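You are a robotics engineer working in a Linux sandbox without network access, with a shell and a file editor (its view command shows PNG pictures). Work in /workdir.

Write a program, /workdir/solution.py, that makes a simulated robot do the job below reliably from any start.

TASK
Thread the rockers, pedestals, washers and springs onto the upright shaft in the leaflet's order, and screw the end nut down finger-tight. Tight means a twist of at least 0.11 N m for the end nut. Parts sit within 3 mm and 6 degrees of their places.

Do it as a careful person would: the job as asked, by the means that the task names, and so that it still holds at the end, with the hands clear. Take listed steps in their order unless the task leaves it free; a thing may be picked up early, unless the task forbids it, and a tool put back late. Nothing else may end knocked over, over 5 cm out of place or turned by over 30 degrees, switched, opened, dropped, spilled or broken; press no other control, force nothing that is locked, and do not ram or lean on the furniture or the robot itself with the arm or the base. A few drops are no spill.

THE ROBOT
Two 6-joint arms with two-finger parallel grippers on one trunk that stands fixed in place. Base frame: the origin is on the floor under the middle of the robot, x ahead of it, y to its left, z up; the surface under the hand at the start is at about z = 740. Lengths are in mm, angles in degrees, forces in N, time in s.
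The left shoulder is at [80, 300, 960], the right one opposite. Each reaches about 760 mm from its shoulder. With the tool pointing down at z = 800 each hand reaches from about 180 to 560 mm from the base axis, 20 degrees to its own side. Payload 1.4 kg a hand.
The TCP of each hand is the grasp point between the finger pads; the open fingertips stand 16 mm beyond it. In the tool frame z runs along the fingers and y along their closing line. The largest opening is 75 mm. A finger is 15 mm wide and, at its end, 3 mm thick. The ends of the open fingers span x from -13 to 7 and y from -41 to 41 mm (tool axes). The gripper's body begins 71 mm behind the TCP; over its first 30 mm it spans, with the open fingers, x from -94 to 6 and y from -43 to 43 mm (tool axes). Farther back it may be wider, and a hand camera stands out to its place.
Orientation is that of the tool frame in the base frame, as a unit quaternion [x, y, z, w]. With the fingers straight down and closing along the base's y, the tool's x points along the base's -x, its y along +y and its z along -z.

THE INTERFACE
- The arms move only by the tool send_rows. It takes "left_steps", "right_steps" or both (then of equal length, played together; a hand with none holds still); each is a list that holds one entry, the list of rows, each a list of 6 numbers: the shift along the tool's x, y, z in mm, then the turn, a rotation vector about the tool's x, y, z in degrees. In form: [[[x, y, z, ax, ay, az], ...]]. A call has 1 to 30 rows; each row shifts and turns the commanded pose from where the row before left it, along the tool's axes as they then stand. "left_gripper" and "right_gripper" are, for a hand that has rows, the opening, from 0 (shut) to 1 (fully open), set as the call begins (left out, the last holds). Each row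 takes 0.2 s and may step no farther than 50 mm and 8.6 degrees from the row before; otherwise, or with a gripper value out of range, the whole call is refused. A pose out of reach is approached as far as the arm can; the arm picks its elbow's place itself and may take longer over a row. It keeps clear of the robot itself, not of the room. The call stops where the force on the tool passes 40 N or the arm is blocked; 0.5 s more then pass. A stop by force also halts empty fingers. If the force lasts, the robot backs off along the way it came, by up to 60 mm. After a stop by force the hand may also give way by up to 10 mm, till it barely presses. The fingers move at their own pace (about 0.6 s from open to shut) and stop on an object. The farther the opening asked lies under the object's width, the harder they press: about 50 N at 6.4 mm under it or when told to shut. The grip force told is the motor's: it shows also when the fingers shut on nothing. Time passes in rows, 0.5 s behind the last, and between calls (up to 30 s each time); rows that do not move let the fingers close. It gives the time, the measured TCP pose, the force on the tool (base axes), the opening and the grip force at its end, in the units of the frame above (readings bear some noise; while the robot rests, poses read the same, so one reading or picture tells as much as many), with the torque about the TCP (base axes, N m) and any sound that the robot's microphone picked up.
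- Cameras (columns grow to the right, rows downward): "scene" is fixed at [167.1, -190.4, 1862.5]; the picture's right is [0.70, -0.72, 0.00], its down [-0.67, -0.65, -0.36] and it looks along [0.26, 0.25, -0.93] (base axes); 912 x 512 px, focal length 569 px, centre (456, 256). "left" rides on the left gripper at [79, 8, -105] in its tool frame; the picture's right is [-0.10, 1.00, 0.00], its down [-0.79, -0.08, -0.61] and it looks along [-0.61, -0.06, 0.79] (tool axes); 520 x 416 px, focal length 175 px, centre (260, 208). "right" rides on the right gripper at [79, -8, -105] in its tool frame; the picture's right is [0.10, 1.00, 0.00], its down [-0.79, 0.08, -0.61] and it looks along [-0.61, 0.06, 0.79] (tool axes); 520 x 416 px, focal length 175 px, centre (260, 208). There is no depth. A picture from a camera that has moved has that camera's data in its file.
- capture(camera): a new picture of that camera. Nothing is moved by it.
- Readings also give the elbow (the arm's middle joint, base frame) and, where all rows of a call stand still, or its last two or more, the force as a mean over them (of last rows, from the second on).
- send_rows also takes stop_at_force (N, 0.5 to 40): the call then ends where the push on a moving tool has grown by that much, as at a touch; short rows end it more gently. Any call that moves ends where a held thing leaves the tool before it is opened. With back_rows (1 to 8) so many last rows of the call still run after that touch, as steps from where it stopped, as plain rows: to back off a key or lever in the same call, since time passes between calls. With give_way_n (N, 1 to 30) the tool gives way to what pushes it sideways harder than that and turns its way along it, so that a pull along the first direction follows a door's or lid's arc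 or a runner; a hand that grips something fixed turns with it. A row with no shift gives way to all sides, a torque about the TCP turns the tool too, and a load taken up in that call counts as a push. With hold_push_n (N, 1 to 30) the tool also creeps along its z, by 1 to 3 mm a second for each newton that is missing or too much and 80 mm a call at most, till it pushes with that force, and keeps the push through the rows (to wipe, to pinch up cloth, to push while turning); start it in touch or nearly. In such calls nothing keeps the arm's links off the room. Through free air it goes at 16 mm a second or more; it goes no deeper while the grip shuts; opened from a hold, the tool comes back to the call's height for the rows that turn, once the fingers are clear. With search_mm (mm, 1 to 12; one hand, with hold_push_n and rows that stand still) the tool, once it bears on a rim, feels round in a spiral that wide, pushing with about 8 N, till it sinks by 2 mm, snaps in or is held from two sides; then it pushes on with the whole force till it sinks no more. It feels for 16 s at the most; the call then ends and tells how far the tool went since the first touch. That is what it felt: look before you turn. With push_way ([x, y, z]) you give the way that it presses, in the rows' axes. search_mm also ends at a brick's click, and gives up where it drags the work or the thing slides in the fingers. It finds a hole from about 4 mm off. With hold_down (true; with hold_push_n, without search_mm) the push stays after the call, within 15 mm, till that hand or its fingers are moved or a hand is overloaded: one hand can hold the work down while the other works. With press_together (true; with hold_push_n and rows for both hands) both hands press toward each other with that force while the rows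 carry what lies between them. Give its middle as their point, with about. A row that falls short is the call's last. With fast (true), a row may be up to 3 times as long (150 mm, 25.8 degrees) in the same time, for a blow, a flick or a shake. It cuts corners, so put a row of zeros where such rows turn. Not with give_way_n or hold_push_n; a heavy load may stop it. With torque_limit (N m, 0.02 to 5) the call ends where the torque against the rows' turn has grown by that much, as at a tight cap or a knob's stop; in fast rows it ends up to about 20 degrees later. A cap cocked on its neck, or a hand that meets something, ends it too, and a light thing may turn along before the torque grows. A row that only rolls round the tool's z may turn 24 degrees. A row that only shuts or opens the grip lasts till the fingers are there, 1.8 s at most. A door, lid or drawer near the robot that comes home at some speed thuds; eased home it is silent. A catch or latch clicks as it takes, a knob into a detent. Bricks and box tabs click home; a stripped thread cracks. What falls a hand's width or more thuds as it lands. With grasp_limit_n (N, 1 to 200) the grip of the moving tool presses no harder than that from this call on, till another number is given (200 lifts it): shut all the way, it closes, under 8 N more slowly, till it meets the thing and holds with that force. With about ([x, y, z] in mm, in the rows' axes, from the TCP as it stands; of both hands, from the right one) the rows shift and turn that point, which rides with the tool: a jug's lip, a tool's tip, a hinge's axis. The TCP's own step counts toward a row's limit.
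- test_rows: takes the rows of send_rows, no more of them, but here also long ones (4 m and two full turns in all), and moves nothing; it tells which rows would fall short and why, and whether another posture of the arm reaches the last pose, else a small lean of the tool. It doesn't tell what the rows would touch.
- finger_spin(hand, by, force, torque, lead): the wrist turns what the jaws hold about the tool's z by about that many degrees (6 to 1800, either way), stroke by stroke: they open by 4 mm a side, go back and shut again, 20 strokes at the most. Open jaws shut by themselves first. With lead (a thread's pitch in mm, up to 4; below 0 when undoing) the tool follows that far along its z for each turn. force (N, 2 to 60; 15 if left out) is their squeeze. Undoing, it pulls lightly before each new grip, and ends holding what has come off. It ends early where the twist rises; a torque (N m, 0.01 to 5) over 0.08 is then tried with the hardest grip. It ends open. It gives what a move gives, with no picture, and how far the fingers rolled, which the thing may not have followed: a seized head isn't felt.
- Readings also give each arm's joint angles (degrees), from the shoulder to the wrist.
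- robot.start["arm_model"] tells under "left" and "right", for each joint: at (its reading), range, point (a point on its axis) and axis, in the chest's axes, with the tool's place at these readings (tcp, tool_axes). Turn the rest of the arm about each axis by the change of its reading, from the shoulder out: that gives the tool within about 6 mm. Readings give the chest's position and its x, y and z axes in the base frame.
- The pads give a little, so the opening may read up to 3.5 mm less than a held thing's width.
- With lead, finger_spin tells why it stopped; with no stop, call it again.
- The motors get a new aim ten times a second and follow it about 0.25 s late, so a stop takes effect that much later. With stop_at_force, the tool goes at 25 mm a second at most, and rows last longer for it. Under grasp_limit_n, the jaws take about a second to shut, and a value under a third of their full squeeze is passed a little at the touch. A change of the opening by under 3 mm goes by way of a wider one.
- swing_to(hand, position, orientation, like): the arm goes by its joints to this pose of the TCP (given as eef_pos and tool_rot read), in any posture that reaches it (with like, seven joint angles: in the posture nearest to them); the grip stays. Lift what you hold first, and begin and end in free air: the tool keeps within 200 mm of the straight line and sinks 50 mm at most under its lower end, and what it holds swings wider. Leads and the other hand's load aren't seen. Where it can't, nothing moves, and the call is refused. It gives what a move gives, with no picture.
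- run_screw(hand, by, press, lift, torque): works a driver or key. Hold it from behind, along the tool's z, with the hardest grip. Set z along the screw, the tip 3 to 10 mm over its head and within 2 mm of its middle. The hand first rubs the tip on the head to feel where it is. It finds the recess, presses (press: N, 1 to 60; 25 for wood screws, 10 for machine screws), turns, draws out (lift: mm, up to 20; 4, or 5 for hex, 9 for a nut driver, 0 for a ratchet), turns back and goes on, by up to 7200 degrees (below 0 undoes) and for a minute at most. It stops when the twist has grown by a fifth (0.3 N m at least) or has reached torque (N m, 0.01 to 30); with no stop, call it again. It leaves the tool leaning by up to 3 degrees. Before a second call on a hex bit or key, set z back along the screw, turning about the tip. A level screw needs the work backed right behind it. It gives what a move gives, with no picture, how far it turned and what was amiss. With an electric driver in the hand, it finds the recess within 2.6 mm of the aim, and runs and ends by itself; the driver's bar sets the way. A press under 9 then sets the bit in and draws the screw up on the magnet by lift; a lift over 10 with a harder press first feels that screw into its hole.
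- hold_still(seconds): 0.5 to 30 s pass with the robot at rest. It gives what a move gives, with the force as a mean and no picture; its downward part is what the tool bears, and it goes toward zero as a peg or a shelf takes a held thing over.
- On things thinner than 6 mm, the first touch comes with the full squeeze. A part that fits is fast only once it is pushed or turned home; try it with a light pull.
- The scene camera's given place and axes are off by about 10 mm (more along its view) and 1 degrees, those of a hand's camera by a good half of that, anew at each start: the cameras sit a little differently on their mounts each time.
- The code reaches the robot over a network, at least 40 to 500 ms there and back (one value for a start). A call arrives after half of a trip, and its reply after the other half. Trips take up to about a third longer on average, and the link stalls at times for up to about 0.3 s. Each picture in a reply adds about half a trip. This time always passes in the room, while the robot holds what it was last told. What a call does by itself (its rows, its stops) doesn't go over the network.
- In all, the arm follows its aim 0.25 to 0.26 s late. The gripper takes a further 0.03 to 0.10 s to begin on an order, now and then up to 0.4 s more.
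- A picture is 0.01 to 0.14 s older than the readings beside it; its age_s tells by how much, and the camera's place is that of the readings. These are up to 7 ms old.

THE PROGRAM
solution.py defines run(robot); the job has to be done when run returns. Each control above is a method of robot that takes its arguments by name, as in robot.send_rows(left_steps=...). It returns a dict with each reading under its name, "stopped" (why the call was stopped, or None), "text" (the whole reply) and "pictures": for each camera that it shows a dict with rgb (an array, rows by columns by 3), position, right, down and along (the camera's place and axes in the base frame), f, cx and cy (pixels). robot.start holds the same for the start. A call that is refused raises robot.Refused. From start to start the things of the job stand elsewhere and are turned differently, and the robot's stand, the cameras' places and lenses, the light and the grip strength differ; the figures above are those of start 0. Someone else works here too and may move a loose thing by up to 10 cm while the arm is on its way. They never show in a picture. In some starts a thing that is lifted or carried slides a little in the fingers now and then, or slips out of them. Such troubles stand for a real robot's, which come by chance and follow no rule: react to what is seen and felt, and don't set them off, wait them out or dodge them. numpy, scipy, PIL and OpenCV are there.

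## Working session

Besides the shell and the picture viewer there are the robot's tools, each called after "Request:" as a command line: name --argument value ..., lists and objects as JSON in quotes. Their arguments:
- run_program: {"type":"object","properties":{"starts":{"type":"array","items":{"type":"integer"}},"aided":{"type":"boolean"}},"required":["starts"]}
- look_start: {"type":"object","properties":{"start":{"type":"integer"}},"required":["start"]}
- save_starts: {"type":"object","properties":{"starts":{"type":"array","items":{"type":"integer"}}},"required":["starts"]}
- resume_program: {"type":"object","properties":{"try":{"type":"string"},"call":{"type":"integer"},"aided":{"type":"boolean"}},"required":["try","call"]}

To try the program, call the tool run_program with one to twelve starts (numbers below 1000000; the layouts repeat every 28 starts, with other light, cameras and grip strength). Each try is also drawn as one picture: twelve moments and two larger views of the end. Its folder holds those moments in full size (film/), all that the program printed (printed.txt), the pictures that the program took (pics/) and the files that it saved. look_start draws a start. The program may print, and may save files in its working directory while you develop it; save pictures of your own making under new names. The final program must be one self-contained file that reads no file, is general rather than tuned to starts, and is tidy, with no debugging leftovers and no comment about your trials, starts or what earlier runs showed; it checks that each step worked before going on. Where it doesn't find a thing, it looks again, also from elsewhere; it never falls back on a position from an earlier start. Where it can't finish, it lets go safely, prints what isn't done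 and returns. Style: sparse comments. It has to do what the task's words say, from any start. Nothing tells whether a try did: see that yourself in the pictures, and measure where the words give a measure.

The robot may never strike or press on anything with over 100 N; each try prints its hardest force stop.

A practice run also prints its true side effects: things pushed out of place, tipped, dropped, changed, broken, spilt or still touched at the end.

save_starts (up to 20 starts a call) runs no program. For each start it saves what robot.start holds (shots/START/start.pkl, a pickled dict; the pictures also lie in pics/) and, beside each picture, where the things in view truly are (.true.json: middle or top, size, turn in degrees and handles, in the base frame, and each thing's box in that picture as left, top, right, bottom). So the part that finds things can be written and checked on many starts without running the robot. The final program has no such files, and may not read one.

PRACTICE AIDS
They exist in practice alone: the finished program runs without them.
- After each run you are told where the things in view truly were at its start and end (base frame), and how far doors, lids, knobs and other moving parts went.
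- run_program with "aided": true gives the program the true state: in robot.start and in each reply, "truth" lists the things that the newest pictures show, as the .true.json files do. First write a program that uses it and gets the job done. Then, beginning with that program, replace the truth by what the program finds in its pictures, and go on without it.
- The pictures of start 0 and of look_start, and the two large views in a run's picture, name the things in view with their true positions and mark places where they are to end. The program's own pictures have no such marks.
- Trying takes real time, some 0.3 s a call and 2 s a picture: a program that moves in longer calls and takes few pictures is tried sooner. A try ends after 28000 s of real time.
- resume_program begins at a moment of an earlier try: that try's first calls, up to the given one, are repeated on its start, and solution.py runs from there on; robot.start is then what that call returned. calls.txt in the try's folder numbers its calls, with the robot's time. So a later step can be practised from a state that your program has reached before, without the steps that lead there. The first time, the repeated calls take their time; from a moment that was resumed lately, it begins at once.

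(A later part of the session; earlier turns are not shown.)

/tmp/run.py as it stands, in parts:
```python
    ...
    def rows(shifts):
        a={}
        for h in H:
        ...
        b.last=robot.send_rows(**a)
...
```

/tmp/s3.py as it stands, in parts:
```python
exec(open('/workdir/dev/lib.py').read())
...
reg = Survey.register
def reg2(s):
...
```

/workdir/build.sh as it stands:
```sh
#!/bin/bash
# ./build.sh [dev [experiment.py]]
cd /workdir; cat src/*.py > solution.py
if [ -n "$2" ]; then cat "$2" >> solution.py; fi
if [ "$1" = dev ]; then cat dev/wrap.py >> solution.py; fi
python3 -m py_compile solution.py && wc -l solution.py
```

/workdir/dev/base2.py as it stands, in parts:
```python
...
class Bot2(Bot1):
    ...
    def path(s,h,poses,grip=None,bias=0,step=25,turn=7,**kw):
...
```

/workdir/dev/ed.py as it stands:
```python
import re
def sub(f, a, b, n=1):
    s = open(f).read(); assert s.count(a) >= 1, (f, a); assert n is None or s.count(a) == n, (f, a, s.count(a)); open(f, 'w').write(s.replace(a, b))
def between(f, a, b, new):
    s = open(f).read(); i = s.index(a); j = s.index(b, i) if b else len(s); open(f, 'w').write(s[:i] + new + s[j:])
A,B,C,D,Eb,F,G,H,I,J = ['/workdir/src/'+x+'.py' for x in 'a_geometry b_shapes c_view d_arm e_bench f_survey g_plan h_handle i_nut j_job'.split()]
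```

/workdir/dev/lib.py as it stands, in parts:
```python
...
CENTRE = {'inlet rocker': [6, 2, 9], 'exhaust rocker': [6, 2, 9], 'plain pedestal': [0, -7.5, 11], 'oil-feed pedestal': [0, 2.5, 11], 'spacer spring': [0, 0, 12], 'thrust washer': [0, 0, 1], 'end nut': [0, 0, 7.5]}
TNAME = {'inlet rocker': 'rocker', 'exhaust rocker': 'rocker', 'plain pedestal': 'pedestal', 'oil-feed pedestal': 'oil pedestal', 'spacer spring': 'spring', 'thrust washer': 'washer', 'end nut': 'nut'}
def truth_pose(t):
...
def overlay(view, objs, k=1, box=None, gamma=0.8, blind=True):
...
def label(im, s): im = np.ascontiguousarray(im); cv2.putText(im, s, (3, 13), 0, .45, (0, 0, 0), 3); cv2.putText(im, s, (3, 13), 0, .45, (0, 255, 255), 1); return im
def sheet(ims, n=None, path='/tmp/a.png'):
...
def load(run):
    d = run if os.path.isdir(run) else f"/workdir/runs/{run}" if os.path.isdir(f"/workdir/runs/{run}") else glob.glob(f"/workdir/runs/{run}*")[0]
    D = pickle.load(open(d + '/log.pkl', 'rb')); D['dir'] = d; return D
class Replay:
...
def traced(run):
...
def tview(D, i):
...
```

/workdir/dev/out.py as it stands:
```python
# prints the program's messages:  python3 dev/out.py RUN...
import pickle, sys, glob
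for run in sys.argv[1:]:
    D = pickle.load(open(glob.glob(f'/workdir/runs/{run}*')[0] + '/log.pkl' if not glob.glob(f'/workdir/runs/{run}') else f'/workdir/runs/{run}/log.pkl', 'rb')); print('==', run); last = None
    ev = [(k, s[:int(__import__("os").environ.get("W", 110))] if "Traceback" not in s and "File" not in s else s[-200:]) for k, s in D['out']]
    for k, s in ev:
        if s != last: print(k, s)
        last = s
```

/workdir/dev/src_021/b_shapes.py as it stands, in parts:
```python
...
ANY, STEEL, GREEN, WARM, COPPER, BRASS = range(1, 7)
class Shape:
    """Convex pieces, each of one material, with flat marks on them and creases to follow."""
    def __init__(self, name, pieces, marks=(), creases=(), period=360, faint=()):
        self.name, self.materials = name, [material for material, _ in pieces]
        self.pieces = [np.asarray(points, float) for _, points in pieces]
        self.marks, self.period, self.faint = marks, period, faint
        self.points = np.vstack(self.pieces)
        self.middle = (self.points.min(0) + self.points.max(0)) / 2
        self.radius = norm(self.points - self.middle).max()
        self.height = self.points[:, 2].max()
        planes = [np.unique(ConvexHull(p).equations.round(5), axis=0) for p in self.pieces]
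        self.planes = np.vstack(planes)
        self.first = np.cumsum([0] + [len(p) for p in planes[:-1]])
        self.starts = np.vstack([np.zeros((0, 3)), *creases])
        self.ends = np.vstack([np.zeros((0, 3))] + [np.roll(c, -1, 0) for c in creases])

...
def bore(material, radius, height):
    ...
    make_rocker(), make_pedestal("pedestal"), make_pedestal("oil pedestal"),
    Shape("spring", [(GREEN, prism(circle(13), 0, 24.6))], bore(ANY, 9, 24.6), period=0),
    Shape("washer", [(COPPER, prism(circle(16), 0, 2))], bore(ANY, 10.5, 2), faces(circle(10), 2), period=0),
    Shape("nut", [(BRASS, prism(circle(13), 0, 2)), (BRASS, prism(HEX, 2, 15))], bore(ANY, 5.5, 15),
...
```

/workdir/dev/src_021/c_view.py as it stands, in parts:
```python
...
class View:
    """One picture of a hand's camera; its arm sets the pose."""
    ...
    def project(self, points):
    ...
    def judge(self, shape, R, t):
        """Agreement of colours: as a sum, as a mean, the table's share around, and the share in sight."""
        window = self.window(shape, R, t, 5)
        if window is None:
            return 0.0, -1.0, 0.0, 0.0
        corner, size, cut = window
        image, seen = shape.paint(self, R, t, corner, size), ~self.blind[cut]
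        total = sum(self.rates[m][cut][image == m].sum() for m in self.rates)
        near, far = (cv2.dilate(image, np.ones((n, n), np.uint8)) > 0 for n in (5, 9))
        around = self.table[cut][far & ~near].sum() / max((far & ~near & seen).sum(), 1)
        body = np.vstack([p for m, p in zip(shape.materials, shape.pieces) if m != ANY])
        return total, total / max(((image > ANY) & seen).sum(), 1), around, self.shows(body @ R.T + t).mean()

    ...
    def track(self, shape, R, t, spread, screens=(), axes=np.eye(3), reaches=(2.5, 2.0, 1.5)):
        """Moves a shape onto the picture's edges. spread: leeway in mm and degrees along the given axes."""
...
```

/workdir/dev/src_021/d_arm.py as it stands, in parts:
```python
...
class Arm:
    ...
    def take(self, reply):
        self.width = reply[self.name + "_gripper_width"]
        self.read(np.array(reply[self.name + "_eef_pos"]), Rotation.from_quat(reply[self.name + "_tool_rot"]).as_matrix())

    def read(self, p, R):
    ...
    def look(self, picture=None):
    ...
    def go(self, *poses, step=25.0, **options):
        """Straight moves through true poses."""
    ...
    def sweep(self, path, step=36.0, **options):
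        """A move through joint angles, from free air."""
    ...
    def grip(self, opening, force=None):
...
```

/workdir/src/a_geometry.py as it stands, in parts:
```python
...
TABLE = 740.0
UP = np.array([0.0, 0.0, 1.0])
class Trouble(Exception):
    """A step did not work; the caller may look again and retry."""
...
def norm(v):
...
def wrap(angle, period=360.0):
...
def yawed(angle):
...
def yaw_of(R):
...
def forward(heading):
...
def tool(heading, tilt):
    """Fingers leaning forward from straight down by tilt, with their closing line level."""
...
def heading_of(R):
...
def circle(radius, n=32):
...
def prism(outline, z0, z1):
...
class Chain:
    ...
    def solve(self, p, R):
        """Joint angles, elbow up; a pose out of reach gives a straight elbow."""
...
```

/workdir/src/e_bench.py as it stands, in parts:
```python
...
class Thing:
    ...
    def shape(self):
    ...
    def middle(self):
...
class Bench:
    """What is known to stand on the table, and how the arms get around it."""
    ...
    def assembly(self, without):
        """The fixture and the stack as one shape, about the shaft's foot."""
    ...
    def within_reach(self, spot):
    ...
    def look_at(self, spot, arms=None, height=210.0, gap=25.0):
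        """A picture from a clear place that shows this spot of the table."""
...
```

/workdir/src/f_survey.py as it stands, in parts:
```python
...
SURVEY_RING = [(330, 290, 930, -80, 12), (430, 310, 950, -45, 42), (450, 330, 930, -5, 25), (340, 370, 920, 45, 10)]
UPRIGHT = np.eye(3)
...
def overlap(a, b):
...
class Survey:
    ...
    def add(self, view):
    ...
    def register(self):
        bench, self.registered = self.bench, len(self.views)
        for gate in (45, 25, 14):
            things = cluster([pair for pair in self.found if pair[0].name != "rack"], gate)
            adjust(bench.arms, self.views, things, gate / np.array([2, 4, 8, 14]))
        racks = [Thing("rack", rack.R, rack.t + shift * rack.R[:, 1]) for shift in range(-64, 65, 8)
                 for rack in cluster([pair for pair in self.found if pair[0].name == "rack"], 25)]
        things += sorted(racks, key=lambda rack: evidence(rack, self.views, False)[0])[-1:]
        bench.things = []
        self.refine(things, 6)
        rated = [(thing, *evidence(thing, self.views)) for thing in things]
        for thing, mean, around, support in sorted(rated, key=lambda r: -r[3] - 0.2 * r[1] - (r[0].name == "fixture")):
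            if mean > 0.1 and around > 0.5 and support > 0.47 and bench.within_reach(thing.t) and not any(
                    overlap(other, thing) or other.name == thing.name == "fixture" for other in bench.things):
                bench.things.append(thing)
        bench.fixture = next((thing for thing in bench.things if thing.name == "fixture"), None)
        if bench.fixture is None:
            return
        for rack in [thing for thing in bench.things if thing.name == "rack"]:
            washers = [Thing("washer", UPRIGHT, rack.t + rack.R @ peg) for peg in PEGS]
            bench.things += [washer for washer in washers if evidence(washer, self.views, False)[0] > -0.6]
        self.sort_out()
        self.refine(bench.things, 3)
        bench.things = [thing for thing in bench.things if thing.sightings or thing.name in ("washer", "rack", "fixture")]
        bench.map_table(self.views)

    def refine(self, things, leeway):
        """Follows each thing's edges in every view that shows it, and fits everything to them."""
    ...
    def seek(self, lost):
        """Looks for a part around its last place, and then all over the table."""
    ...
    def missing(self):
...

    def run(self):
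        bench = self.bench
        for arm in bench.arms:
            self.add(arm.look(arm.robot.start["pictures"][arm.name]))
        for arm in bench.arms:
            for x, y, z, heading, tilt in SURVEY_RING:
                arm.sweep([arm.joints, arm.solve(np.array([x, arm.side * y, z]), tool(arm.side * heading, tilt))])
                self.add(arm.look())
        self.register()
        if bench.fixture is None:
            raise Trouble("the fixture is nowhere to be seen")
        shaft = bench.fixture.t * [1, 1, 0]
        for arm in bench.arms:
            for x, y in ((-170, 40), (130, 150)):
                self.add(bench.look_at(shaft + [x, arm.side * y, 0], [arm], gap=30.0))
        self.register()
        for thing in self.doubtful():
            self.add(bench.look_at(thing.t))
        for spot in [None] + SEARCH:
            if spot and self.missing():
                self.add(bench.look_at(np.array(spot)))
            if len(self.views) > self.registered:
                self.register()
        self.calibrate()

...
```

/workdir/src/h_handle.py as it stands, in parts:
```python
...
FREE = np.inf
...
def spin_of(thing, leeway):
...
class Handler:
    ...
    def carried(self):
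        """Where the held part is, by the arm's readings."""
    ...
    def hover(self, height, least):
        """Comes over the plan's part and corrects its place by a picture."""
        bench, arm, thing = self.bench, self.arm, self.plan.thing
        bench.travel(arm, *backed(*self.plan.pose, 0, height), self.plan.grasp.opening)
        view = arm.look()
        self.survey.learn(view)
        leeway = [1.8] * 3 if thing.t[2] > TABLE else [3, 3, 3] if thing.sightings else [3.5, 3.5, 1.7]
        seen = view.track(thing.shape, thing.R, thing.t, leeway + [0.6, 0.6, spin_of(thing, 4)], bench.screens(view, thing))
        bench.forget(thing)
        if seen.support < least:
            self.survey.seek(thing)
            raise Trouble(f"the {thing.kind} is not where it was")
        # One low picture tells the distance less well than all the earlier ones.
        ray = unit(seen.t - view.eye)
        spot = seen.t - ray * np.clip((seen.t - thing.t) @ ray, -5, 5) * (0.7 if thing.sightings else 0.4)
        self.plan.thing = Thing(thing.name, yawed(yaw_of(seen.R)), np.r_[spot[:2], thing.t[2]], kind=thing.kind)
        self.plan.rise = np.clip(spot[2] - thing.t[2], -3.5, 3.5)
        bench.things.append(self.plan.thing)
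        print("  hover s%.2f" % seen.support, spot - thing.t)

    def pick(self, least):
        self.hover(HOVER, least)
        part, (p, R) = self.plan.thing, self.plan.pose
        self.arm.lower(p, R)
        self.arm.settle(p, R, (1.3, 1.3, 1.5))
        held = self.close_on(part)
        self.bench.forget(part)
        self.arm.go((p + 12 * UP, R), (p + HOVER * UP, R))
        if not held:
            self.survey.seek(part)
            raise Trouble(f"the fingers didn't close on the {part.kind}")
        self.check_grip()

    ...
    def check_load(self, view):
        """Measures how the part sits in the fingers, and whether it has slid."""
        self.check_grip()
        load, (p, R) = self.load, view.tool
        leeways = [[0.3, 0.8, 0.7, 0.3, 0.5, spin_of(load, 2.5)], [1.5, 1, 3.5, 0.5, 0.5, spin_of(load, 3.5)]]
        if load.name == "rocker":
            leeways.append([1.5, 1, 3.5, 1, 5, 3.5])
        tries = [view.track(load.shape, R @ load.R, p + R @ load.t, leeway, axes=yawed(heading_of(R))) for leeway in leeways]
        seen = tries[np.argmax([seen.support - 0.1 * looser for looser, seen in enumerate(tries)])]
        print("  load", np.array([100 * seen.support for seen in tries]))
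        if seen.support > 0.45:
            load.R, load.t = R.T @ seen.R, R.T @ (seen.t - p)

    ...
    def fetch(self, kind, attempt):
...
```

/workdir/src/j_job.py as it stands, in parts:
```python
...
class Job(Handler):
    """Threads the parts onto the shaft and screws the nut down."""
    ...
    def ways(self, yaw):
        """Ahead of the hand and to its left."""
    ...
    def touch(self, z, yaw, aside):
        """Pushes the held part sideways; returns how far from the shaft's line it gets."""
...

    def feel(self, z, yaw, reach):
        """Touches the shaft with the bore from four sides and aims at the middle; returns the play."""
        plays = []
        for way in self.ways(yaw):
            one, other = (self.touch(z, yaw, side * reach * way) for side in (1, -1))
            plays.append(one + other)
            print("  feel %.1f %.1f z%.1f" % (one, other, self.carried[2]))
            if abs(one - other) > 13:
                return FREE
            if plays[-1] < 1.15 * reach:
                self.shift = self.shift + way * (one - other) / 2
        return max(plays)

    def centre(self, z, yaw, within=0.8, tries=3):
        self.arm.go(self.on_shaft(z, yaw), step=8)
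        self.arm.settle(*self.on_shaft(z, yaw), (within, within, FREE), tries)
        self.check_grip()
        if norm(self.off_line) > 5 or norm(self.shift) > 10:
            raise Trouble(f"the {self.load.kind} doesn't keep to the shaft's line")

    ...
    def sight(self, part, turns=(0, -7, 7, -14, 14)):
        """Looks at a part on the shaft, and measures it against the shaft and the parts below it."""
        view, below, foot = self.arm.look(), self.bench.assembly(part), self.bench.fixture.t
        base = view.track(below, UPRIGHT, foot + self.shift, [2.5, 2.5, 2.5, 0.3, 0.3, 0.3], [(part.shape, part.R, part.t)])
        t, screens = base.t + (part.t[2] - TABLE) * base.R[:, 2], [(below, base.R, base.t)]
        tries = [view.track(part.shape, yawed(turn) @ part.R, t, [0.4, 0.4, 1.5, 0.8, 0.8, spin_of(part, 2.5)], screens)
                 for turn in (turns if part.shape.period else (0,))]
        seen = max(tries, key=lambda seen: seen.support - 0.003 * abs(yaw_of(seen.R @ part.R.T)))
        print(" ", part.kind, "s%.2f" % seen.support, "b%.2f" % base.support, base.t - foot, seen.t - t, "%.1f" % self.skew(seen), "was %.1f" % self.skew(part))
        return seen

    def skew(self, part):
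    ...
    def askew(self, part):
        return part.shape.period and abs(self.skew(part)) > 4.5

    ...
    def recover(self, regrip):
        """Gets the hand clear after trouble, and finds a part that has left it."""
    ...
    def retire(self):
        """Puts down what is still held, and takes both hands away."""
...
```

```bash
cd /workdir; export OMP_NUM_THREADS=1; python3 - <<'EOF'
exec(open('/workdir/dev/ed.py').read())
sub(B, 'self.height = self.points[:, 2].max()', 'self.height = 2 * self.middle[2]')
sub(B, '''    Shape("spring", [(GREEN, prism(circle(13), 0, 24.6))], bore(ANY, 9, 24.6), period=0),''',
 '''    Shape("spring", [(GREEN, np.vstack([prism(circle(11.4), 0.6, 24), prism(circle(12.9), 2.1, 22.5)]))],
          bore(ANY, 9, 24), period=0),''')
sub(B, 'prism(circle(16), 0, 2))], bore', 'prism(circle(15.85), 0, 2))], bore')
sub(C, 'near, far = (cv2.dilate(image, np.ones((n, n), np.uint8)) > 0 for n in (5, 9))', 'near, far = (cv2.dilate(image, np.ones((n, n), np.uint8)) > ANY for n in (5, 9))')
EOF
cat > dev/sights.py <<'EOF'
# collects the pictures of parts on the shaft with the true yaw -> /tmp/sights.pkl
exec(open('/workdir/dev/lib.py').read())
cases = []
for run in sys.argv[1:]:
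    run = os.path.basename(run); D = traced(run)
    for i, V in D['views'].items():
        if not V['where'].endswith('sight'): continue
        tr = [t for t in D['tracks'] if t['call'] == i]; base = tr[0]; name = tr[1]['name']
        if name in ('washer', 'spring'): continue
        T = [x for x in D['log'][i - 1][2].get('truth') or [] if x['name'] in CENTRE and TNAME[x['name']] == name]
        T = [x for x in T if norm(truth_pose(x)[1] - tr[1]['t0']) < 10]
        if not T: continue
        things = [Thing(n, R, t, kind=k) for n, R, t, k in V['things']]
        fixture = next(x for x in things if x.name == 'fixture'); stack = [x for x in things if x.t[2] > 770]
        if V['load']: p, R = V['tool']; part = Thing(name, R @ V['load'][1], p + R @ V['load'][2])
        else: part = stack.pop()
        cases.append(dict(run=run, call=i, kind=T[0]['name'], yaw=T[0]['yaw'], held=bool(V['load']), view=tview(D, i), part=(part.name, part.R, part.t), fixture=(fixture.R, fixture.t), stack=[(x.name, x.R, x.t) for x in stack], t0=base['t0']))
for c in cases: c['view'] = c['view'].__dict__
pickle.dump(cases, open('/tmp/sights.pkl', 'wb')); print(len(cases))
EOF
python3 dev/sights.py runs/021* runs/022_start5 runs/022_start27
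cat > /tmp/ev.py <<'EOF'
exec(open('/workdir/dev/lib.py').read())
cases = pickle.load(open('/tmp/sights.pkl', 'rb')); ims = []; rows = []
for c in cases:
    v = View.__new__(View); v.__dict__.update(c['view']); part = Thing(*c['part']); b = Bench.__new__(Bench); b.fixture = Thing('fixture', *c['fixture']); b.stack = [Thing(*x) for x in c['stack']]
    below = b.assembly(None)
    base = v.track(below, UPRIGHT, c['t0'], [2.5, 2.5, 2.5, 0.3, 0.3, 0.3], [(part.shape, part.R, part.t)])
    t, screens = base.t + (part.t[2] - TABLE) * base.R[:, 2], [(below, base.R, base.t)]
    tries = [v.track(part.shape, yawed(turn) @ part.R, t, [0.4, 0.4, 1.5, 0.8, 0.8, 2.5], screens) for turn in (0, -7, 7, -14, 14)]
    s = max(tries, key=lambda s: s.support - 0.003 * abs(yaw_of(s.R @ part.R.T)))
    e = wrap(yaw_of(s.R) - c['yaw']); rows.append((c['kind'], c['held'], e, wrap(yaw_of(part.R) - c['yaw'])))
    if abs(e) > 2.5:
        print(c['run'], c['call'], c['kind'], c['held'], 'err %.1f' % e, 'prior %.1f' % rows[-1][3], [('%.0f' % wrap(yaw_of(x.R) - c['yaw']), '%.2f' % x.support) for x in tries])
        u = v.project(part.t + 9 * UP)[0].astype(int); ims.append(label(overlay(v, [(part.shape, s.R, s.t)], 4, (u[0] - 50, u[1] - 45, u[0] + 50, u[1] + 45), blind=False), '%s %d %.0f' % (c['run'], c['call'], e)))
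for kind in sorted({r[0] for r in rows}):
    for held in (True, False):
        E = np.array([r[2:] for r in rows if r[0] == kind and r[1] == held])
        if len(E): print(kind, held, len(E), E.mean(0), E.std(0))
sheet(ims, 4)
EOF
rm /tmp/a.png; python3 /tmp/ev.py
```

```text
97
021_start3 571 inlet rocker True err 5.0 prior 1.9 [('5', '0.59'), ('-4', '0.47'), ('5', '0.56'), ('-8', '0.55'), ('17', '0.38')]
022_start5 76 inlet rocker True err 3.4 prior 2.4 [('3', '0.59'), ('-0', '0.54'), ('9', '0.53'), ('-8', '0.59'), ('15', '0.58')]
022_start5 78 inlet rocker True err 3.9 prior 16.2 [('12', '0.47'), ('4', '0.43'), ('22', '0.46'), ('4', '0.68'), ('26', '0.47')]
022_start5 154 exhaust rocker True err -5.1 prior 1.7 [('1', '0.85'), ('-5', '0.89'), ('7', '0.83'), ('-10', '0.82'), ('11', '0.78')]
exhaust rocker True 23 [-0.3  1.3] [1.2 2.7]
exhaust rocker False 14 [-0.1  0.1] [0.9 0.7]
inlet rocker True 28 [0.3 1.9] [1.6 3.6]
inlet rocker False 14 [-0.4  0.3] [0.8 1.4]
oil-feed pedestal True 2 [1.3 2.2] [0.5 0.5]
oil-feed pedestal False 7 [-0.  -0.5] [0.8 1.3]
plain pedestal False 9 [-0.1 -0.6] [0.5 1.1]
```

View /tmp/a.png

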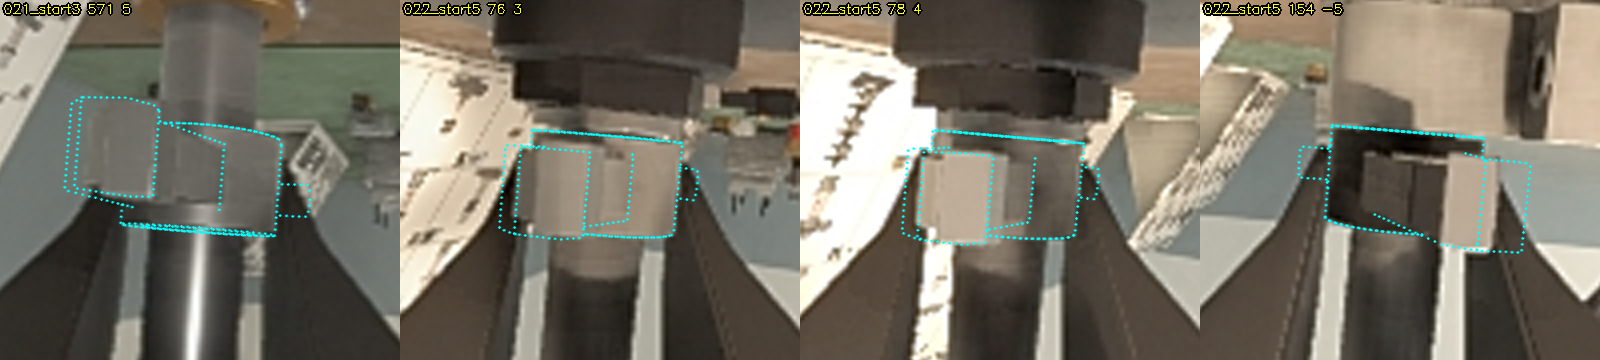

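```bash
cd /workdir; export OMP_NUM_THREADS=1; python3 - <<'EOF'
exec(open('/workdir/dev/ed.py').read())
sub(J, 'seen.support - 0.003 * abs(', 'seen.support - 0.005 * abs(')
sub(J, 'return part.shape.period and abs(self.skew(part)) > 4.5', 'return part.shape.period and abs(self.skew(part)) > (3.6 if part.name == "rocker" else 4.5)')
between(J, '    def feel(self, z, yaw, reach):', '    def centre(', '''    def feel(self, z, yaw, reach):
        """Touches the shaft with the bore from four sides and aims at the middle; returns the play."""
        plays, before = [], self.shift
        for way in self.ways(yaw):
            for _ in range(2):
                one, other = (self.touch(z, yaw, side * reach * way) for side in (1, -1))
                print("  feel %.1f %.1f z%.1f" % (one, other, self.carried[2]))
                if one + other < 1.15 * reach:
                    self.shift = self.shift + way * np.clip((one - other) / 2, -6, 6)
                if abs(one - other) < 9:
                    break
            else:
                self.shift = before
                return FREE
            plays.append(one + other)
        return max(plays)

''')
sub(H, "[1.5, 1, 3.5, 0.5, 0.5, spin_of(load, 3.5)]]", "[1, 1, 3.5, 0.5, 0.5, spin_of(load, 3.5)]]")
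sub(F, """            if mean > 0.1 and around > 0.5 and support > 0.47 and bench.within_reach(thing.t) and not any(
                    overlap(other, thing) or other.name == thing.name == "fixture" for other in bench.things):
                bench.things.append(thing)""", """            plausible = mean > 0.1 and around > (0.25 if thing.name == "fixture" else 0.5) and support > 0.47
            if plausible and bench.within_reach(thing.t) and not any(
                    overlap(other, thing) or other.name == thing.name == "fixture" for other in bench.things):
                bench.things.append(thing)""")
between(F, '        for arm in bench.arms:\n            for x, y, z, heading, tilt in SURVEY_RING', '        shaft = bench.fixture.t', '''        self.look_around()
''')
sub(F, '''    def run(self):
        bench = self.bench
        for arm in bench.arms:
            self.add(arm.look(arm.robot''', '''    def look_around(self):
        """Pictures from each arm's own side, and more of them if these don't show the fixture."""
        for turn in (0, 20, -12):
            for arm in self.bench.arms:
                for x, y, z, heading, tilt in SURVEY_RING:
                    p, R = np.array([x, arm.side * y, z]), tool(arm.side * (heading + turn), tilt)
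                    arm.sweep([arm.joints, arm.solve(p, R)])
                    self.add(arm.look())
            self.register()
            if self.bench.fixture is not None:
                return
        raise Trouble("the fixture is nowhere to be seen")

    def run(self):
        bench = self.bench
        for arm in bench.arms:
            self.add(arm.look(arm.robot''')
sub(F, '''        bench.things = []
        self.refine(things, 6)''', '''        known, bench.things = bench.things, []
        self.refine(things, 6)''')
sub(F, '''        bench.fixture = next((thing for thing in bench.things if thing.name == "fixture"), None)
        if bench.fixture is None:
            return
''', '''        fixtures = [thing for thing in bench.things if thing.name == "fixture"]
        if not fixtures:
            bench.things = known
            return
        bench.fixture = fixtures[0]
''')
EOF
./build.sh dev; sed -i 's/^ims = \[\]/raise SystemExit/' /tmp/s3.py; python3 /tmp/s3.py
```

```text
2176 solution.py
reg 10 fixture [568.7   4.4 740. ] missing ['exhaust rocker', 'oil pedestal', 'nut'] ev [80. 93. 82.] [ 0.  -0.2 -0.2 -1.9 -1.   2. ]
reg 14 fixture [569.8   4.2 740. ] missing [] ev [94. 64. 84.] [-0.2 -0.2  0.  -2.  -1.   1.9]
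reg 16 fixture [570.1   4.1 740. ] missing [] ev [93. 66. 84.] [-0.1 -0.3  0.  -2.  -1.   1.9]
end call 32: capture instead of send_rows
```

```bash
cd /workdir; cat > dev/exp_drop.py <<'EOF'


def _run(self):
    self.survey.run()
    print("missing", self.survey.missing())
    bench = self.bench
    jobs = [("washer", 12, 0), ("washer", 35, 0), ("washer", 75, 0), ("washer", 75, 25), ("washer", 110, 60),
            ("spring", 75, 0), ("spring", 130, 60), ("nut", 75, 0), ("nut", 130, 60), ("inlet rocker", 75, 0), ("inlet rocker", 130, 60), ("exhaust rocker", 200, 60),
            ("plain pedestal", 75, 0), ("oil pedestal", 130, 60)]
    for kind, h, move in jobs:
        self.planner.tried = []
        try:
            for attempt in range(4):
                if self.load is None: self.fetch(kind, attempt)
            arm = self.arm; p, R = self.plan.pose
            arm.go((p + h * UP, R))
            way = -forward(heading_of(R)) * move
            if move: arm.go((p + (h + 10) * UP + way, R), (p + (h + 20) * UP + 2 * way, R), opening=self.plan.grasp.opening)
            else: arm.grip(self.plan.grasp.opening)
            load, self.load = self.load, None
            arm.go((p + max(h, 80) * UP + 2 * way, R))
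            bench.look_at(p + way)
            r = arm.robot.log[-1][2]
            T = [t for t in r.get("truth") or [] if t["name"].split()[-1] == kind.split()[-1] and norm(np.array(t["centre"])[:2] - p[:2]) < 160]
            print("dropped", kind, h, move, self.plan.thing.t, [(np.round(t["centre"]).tolist(), t["tilt"]) for t in T])
            if kind == "nut": self.survey.seek(replace(load, t=p))
        except self.failures as trouble:
            print("trouble", trouble)
            with suppress(*self.failures): self.recover(True)
    self.retire()
Job.run = _run
EOF
./build.sh dev dev/exp_drop.py
```

```text
2207 solution.py
```

Request:
run_program --starts '[10,12]' --aided true

```text
start 10: the program ran to its end; ended at 409 s after 234 calls; force stops 0; side effects: none; picture: runs/023_start10/film.png
truly, at the start (base frame, mm): inlet rocker middle [365.0, 219.0, 749.0], turned -55.0 degrees; plain pedestal middle [637.0, -339.0, 751.0], turned -23.0 degrees; exhaust rocker middle [591.0, 15.0, 749.0], turned 55.0 degrees; thrust washer middle [445.0, -354.0, 757.0], turned -90.0 degrees; spacer spring middle [274.0, 10.0, 752.0], turned 95.0 degrees; thrust washer middle [445.0, -302.0, 757.0], turned -90.0 degrees; inlet rocker middle [270.0, 180.0, 749.0], turned -104.0 degrees; oil-feed pedestal middle [643.0, -211.0, 751.0], turned 165.0 degrees; exhaust rocker middle [352.0, -45.0, 749.0], turned -167.0 degrees; thrust washer middle [445.0, -250.0, 757.0], turned -90.0 degrees; spacer spring middle [374.0, -186.0, 752.0], turned 68.0 degrees; thrust washer middle [445.0, -198.0, 757.0], turned -90.0 degrees; inlet rocker middle [369.0, 120.0, 749.0], turned -43.0 degrees; plain pedestal middle [589.0, -76.0, 751.0], turned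 -19.0 degrees; exhaust rocker middle [579.0, 242.0, 749.0], turned 98.0 degrees; thrust washer middle [445.0, -146.0, 757.0], turned -90.0 degrees
truly, at the end (base frame, mm): inlet rocker middle [361.0, 220.0, 749.0], turned -57.0 degrees; plain pedestal middle [637.0, -339.0, 751.0], turned -23.0 degrees; exhaust rocker middle [591.0, 15.0, 749.0], turned 55.0 degrees; thrust washer middle [443.0, -343.0, 755.0], turned -73.0 degrees; spacer spring middle [255.0, 11.0, 753.0], turned 79.0 degrees; thrust washer middle [444.0, -302.0, 757.0], turned -89.0 degrees; inlet rocker middle [269.0, 180.0, 749.0], turned -104.0 degrees; oil-feed pedestal middle [556.0, -167.0, 751.0], turned -113.0 degrees; exhaust rocker middle [346.0, -49.0, 749.0], turned -172.0 degrees; thrust washer middle [359.0, -260.0, 741.0], turned -100.0 degrees; spacer spring middle [332.0, -135.0, 753.0], turned 30.0 degrees; thrust washer middle [360.0, -213.0, 741.0], turned 135.0 degrees; inlet rocker middle [369.0, 120.0, 749.0], turned -43.0 degrees; plain pedestal middle [584.0, -77.0, 751.0], turned -19.0 degrees; exhaust rocker middle [579.0, 242.0, 749.0], turned 98.0 degrees; thrust washer middle [444.0, -146.0, 757.0], turned -90.0 degrees
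calls 234 cpu 49 stack 0 troubles 0

start 12: the program ran to its end; ended at 596 s after 293 calls; force stops 0; side effects: none; picture: runs/023_start12/film.png
truly, at the start (base frame, mm): inlet rocker middle [374.0, -14.0, 749.0], turned -47.0 degrees; plain pedestal middle [440.0, -503.0, 751.0], turned 34.0 degrees; exhaust rocker middle [342.0, 249.0, 749.0], turned 58.0 degrees; thrust washer middle [445.0, -404.0, 757.0], turned -90.0 degrees; spacer spring middle [487.0, 76.0, 752.0], turned 52.0 degrees; thrust washer middle [445.0, -352.0, 757.0], turned -90.0 degrees; inlet rocker middle [461.0, 274.0, 749.0], turned -103.0 degrees; oil-feed pedestal middle [612.0, -130.0, 751.0], turned 80.0 degrees; exhaust rocker middle [343.0, -134.0, 749.0], turned -33.0 degrees; thrust washer middle [445.0, -300.0, 757.0], turned -90.0 degrees; spacer spring middle [404.0, 77.0, 752.0], turned -113.0 degrees; thrust washer middle [445.0, -248.0, 757.0], turned -90.0 degrees; inlet rocker middle [304.0, 103.0, 749.0], turned 29.0 degrees; plain pedestal middle [571.0, -242.0, 751.0], turned -24.0 degrees; exhaust rocker middle [562.0, 70.0, 749.0], turned -110.0 degrees; thrust washer middle [445.0, -196.0, 757.0], turned -90.0 degrees
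truly, at the end (base frame, mm): inlet rocker middle [315.0, 31.0, 749.0], turned 132.0 degrees; plain pedestal middle [440.0, -503.0, 751.0], turned 34.0 degrees; exhaust rocker middle [342.0, 249.0, 749.0], turned 58.0 degrees; thrust washer middle [445.0, -405.0, 757.0], turned -90.0 degrees; spacer spring middle [476.0, 84.0, 752.0], turned 52.0 degrees; thrust washer middle [375.0, -349.0, 741.0], turned -49.0 degrees; inlet rocker middle [457.0, 273.0, 749.0], turned -101.0 degrees; oil-feed pedestal middle [355.0, -242.0, 751.0], turned 178.0 degrees; exhaust rocker middle [343.0, -134.0, 749.0], turned -33.0 degrees; thrust washer middle [450.0, -298.0, 757.0], turned -90.0 degrees; spacer spring middle [351.0, 142.0, 752.0], turned -170.0 degrees; thrust washer middle [406.0, -274.0, 741.0], turned -37.0 degrees; inlet rocker middle [304.0, 104.0, 749.0], turned 24.0 degrees; plain pedestal middle [568.0, -242.0, 751.0], turned -24.0 degrees; exhaust rocker middle [557.0, 74.0, 749.0], turned -109.0 degrees; thrust washer middle [438.0, -206.0, 755.0], turned -83.0 degrees
calls 293 cpu 81 stack 0 troubles 1
```

```bash
cd /workdir; W=260 python3 dev/out.py 023_start10 023_start12 | grep -E "==|dropped|trouble" | sed 's/np.float64//g'; python3 - <<'EOF'
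exec(open('/workdir/dev/lib.py').read())
D = traced('023_start10'); print([t for t in D['log'][-3][2].get('truth', [])][:1] or [e[2]['truth'][0] for e in D['log'] if e[2].get('truth')][-1])
ims = []
for run in ('023_start10', '023_start12'):
    D = traced(run); k = [k for k, s in D['out'] if s.startswith('dropped washer')][-1]; v = tview(D, k); ims.append(overlay(v, [], 1.5, blind=False))
sheet(ims, 2)
EOF
```

```text
== 023_start10
60 dropped washer 12 0 [ 445.  -146.7  756. ] [([445.0, -302.0, 757.0], 0), ([445.0, -250.0, 757.0], 0), ([445.0, -198.0, 757.0], 0), ([444.0, -146.0, 757.0], 0)]
71 dropped washer 35 0 [ 443.  -302.6  756. ] [([445.0, -354.0, 757.0], 0), ([444.0, -302.0, 757.0], 0), ([445.0, -250.0, 757.0], 0), ([445.0, -198.0, 757.0], 0)]
82 dropped washer 75 0 [ 443.9 -250.1  756. ] [([445.0, -354.0, 757.0], 0), ([444.0, -302.0, 757.0], 0), ([359.0, -260.0, 741.0], 180), ([445.0, -198.0, 757.0], 0), ([444.0, -146.0, 757.0], 0)]
94 dropped washer 75 25 [ 443.7 -354.5  756. ] [([443.0, -343.0, 755.0], 31), ([444.0, -302.0, 757.0], 0), ([359.0, -260.0, 741.0], 180)]
105 dropped washer 110 60 [ 443.4 -197.5  756. ] [([443.0, -343.0, 755.0], 31), ([444.0, -302.0, 757.0], 0), ([359.0, -260.0, 741.0], 180), ([361.0, -202.0, 756.0], 90), ([444.0, -146.0, 757.0], 0)]
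121 dropped spring 75 0 [ 365.8 -186.4  740. ] [([332.0, -135.0, 753.0], 90)]
132 dropped spring 130 60 [273.   11.6 740. ] [([255.0, 11.0, 753.0], 90), ([332.0, -135.0, 753.0], 90)]
143 dropped nut 75 0 [ 527.2 -342.8  740. ] [([528.0, -341.0, 747.0], 0)]
158 dropped nut 130 60 [ 523.8 -343.7  740. ] [([524.0, -342.0, 747.0], 0)]
174 dropped inlet rocker 75 0 [269.9 186.  740. ] [([365.0, 219.0, 749.0], 0), ([269.0, 180.0, 749.0], 0), ([369.0, 120.0, 749.0], 0)]
185 dropped inlet rocker 130 60 [362.  223.5 740. ] [([361.0, 220.0, 749.0], 0), ([269.0, 180.0, 749.0], 0), ([369.0, 120.0, 749.0], 0)]
198 dropped exhaust rocker 200 60 [356.5 -40.9 740. ] [([346.0, -49.0, 749.0], 0)]
209 dropped plain pedestal 75 0 [589.9 -69.4 740. ] [([643.0, -211.0, 751.0], 0), ([584.0, -77.0, 751.0], 0)]
233 dropped oil pedestal 130 60 [ 559.7 -159.7  740. ] [([556.0, -167.0, 751.0], 0), ([584.0, -77.0, 751.0], 0)]
== 023_start12
58 dropped washer 12 0 [ 445.7 -404.2  756. ] [([445.0, -405.0, 757.0], 0), ([445.0, -352.0, 757.0], 0), ([445.0, -300.0, 757.0], 0)]
69 dropped washer 35 0 [ 445.9 -299.7  756. ] [([445.0, -405.0, 757.0], 0), ([445.0, -352.0, 757.0], 0), ([450.0, -298.0, 757.0], 15), ([445.0, -248.0, 757.0], 0), ([445.0, -196.0, 757.0], 0)]
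80 dropped washer 75 0 [ 446.1 -352.4  756. ] [([445.0, -405.0, 757.0], 0), ([375.0, -349.0, 741.0], 180), ([450.0, -298.0, 757.0], 15), ([445.0, -248.0, 757.0], 0)]
91 dropped washer 75 25 [ 446.4 -247.6  756. ] [([445.0, -405.0, 757.0], 0), ([375.0, -349.0, 741.0], 180), ([450.0, -298.0, 757.0], 15), ([406.0, -274.0, 741.0], 180), ([445.0, -196.0, 757.0], 0)]
105 dropped washer 110 60 [ 445.4 -195.   756. ] [([450.0, -298.0, 757.0], 15), ([406.0, -274.0, 741.0], 180), ([438.0, -206.0, 755.0], 30)]
117 dropped spring 75 0 [403.  76. 740.] [([487.0, 76.0, 752.0], 0), ([351.0, 142.0, 752.0], 180)]
129 dropped spring 130 60 [487.3  75.4 740. ] [([476.0, 84.0, 752.0], 0), ([351.0, 142.0, 752.0], 180)]
144 dropped nut 75 0 [ 559.6 -309.8  740. ] []
159 dropped nut 130 60 [ 558.7 -311.1  740. ] []
218 dropped inlet rocker 75 0 [460.1 279.9 740. ] [([342.0, 249.0, 749.0], 0), ([457.0, 273.0, 749.0], 0)]
229 dropped inlet rocker 130 60 [369.1 -12.2 740. ] [([315.0, 31.0, 749.0], 0), ([343.0, -134.0, 749.0], 0), ([304.0, 104.0, 749.0], 0)]
237 trouble the left arm stopped: it fell short
262 dropped plain pedestal 75 0 [ 574.3 -234.9  740. ] [([612.0, -130.0, 751.0], 0), ([568.0, -242.0, 751.0], 0)]
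292 dropped oil pedestal 130 60 [ 358.5 -244.5  740. ] [([355.0, -242.0, 751.0], 0)]
[{'name': 'inlet rocker', 'centre': [361.0, 220.0, 749.0], 'size': [82.0, 34.0, 18.0], 'yaw': -57.0, 'tilt': 0, 'foot_top_z': [740.0, 758.0]}]
```

View /tmp/a.png

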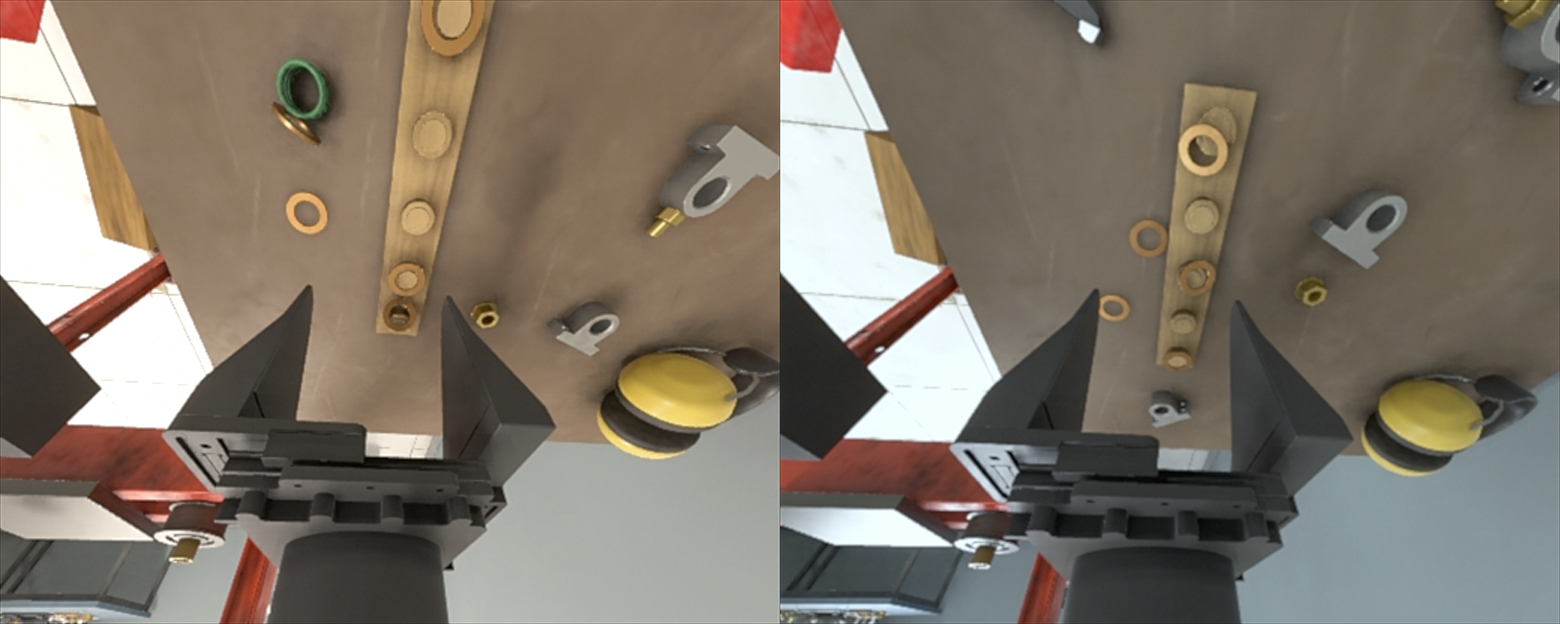

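```bash
cd /workdir; cat > dev/slips.py <<'EOF'
exec(open('/workdir/dev/lib.py').read())
n = 0; lifts = 0
for d in sorted(glob.glob('/workdir/runs/0*')):
    if not os.path.exists(d + '/log.pkl') or d[-12:-9] == '023' or '023_' in d: continue
    try: D = pickle.load(open(d + '/log.pkl', 'rb'))
    except Exception: continue
    if 'calls' not in D: continue
    picks = [i for i, c in D['calls'].items() if 'close_on' in c['where']]
    if not picks: continue
    n += 1; lifts += len(picks); out = []
    for i, c in sorted(D['calls'].items()):
        r = D['log'][i - 1][2]; prev = D['calls'].get(max([k for k in D['calls'] if k < i], default=0))
        if c['load'] and prev and 'let_go' not in c['where']:
            w, w0 = r[c['arm'] + '_gripper_width'], D['log'][max(k for k in D['calls'] if k < i) - 1][2][c['arm'] + '_gripper_width']
            if 'left the tool' in (r.get('stopped') or '') or (w < 12 and w0 > 16):
                k = max(p for p in picks if p <= i); out.append('%d %s n%d z%.0f dt%.1f %s' % (i, c['load'][0], picks.index(k), c['load'][2][2] - 740, r['clock'] - D['log'][k - 1][2]['clock'], c['where'][-25:]))
    moved = [(k, s[9:50]) for k, s in D['out'] if 'not where' in s or "didn't close" in s]
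    print(os.path.basename(d), len(picks), out, moved)
print(n, lifts)
EOF
python3 dev/slips.py
```

```text
016_start0 6 [] []
016_start11 23 [] [(544, "the fingers didn't close on the nut")]
016_start5 4 [] []
016_start9 10 ['56 inlet rocker n0 z71 dt2.4 fit>thread>travel>sweep'] []
017_start0 5 [] []
017_start11 2 [] []
018_start1 4 [] []
018_start11 4 [] []
018_start15 6 [] [(200, 'the nut is not where it was')]
018_start19 4 [] []
019_start17 15 [] []
019_start27 21 [] []
019_start3 30 ['597 plain pedestal n22 z73 dt4.7 tch>put_down>travel>sweep', '651 exhaust rocker n24 z67 dt2.2 fit>fetch>pick>go', '680 exhaust rocker n26 z66 dt1.4 fit>fetch>pick>go'] []
019_start7 31 [] [(559, 'the inlet rocker is not where it was'), (593, 'the plain pedestal is not where it was')]
021_start17 23 ['289 inlet rocker n8 z67 dt2.3 fit>fetch>pick>go'] []
021_start21 23 [] []
021_start3 21 [] [(284, 'the oil pedestal is not where it was'), (305, 'the oil pedestal is not where it was'), (313, 'the oil pedestal is not where it was')]
022_start27 23 [] [(597, "the fingers didn't close on the exhaust r")]
022_start5 21 [] []
19 276
```

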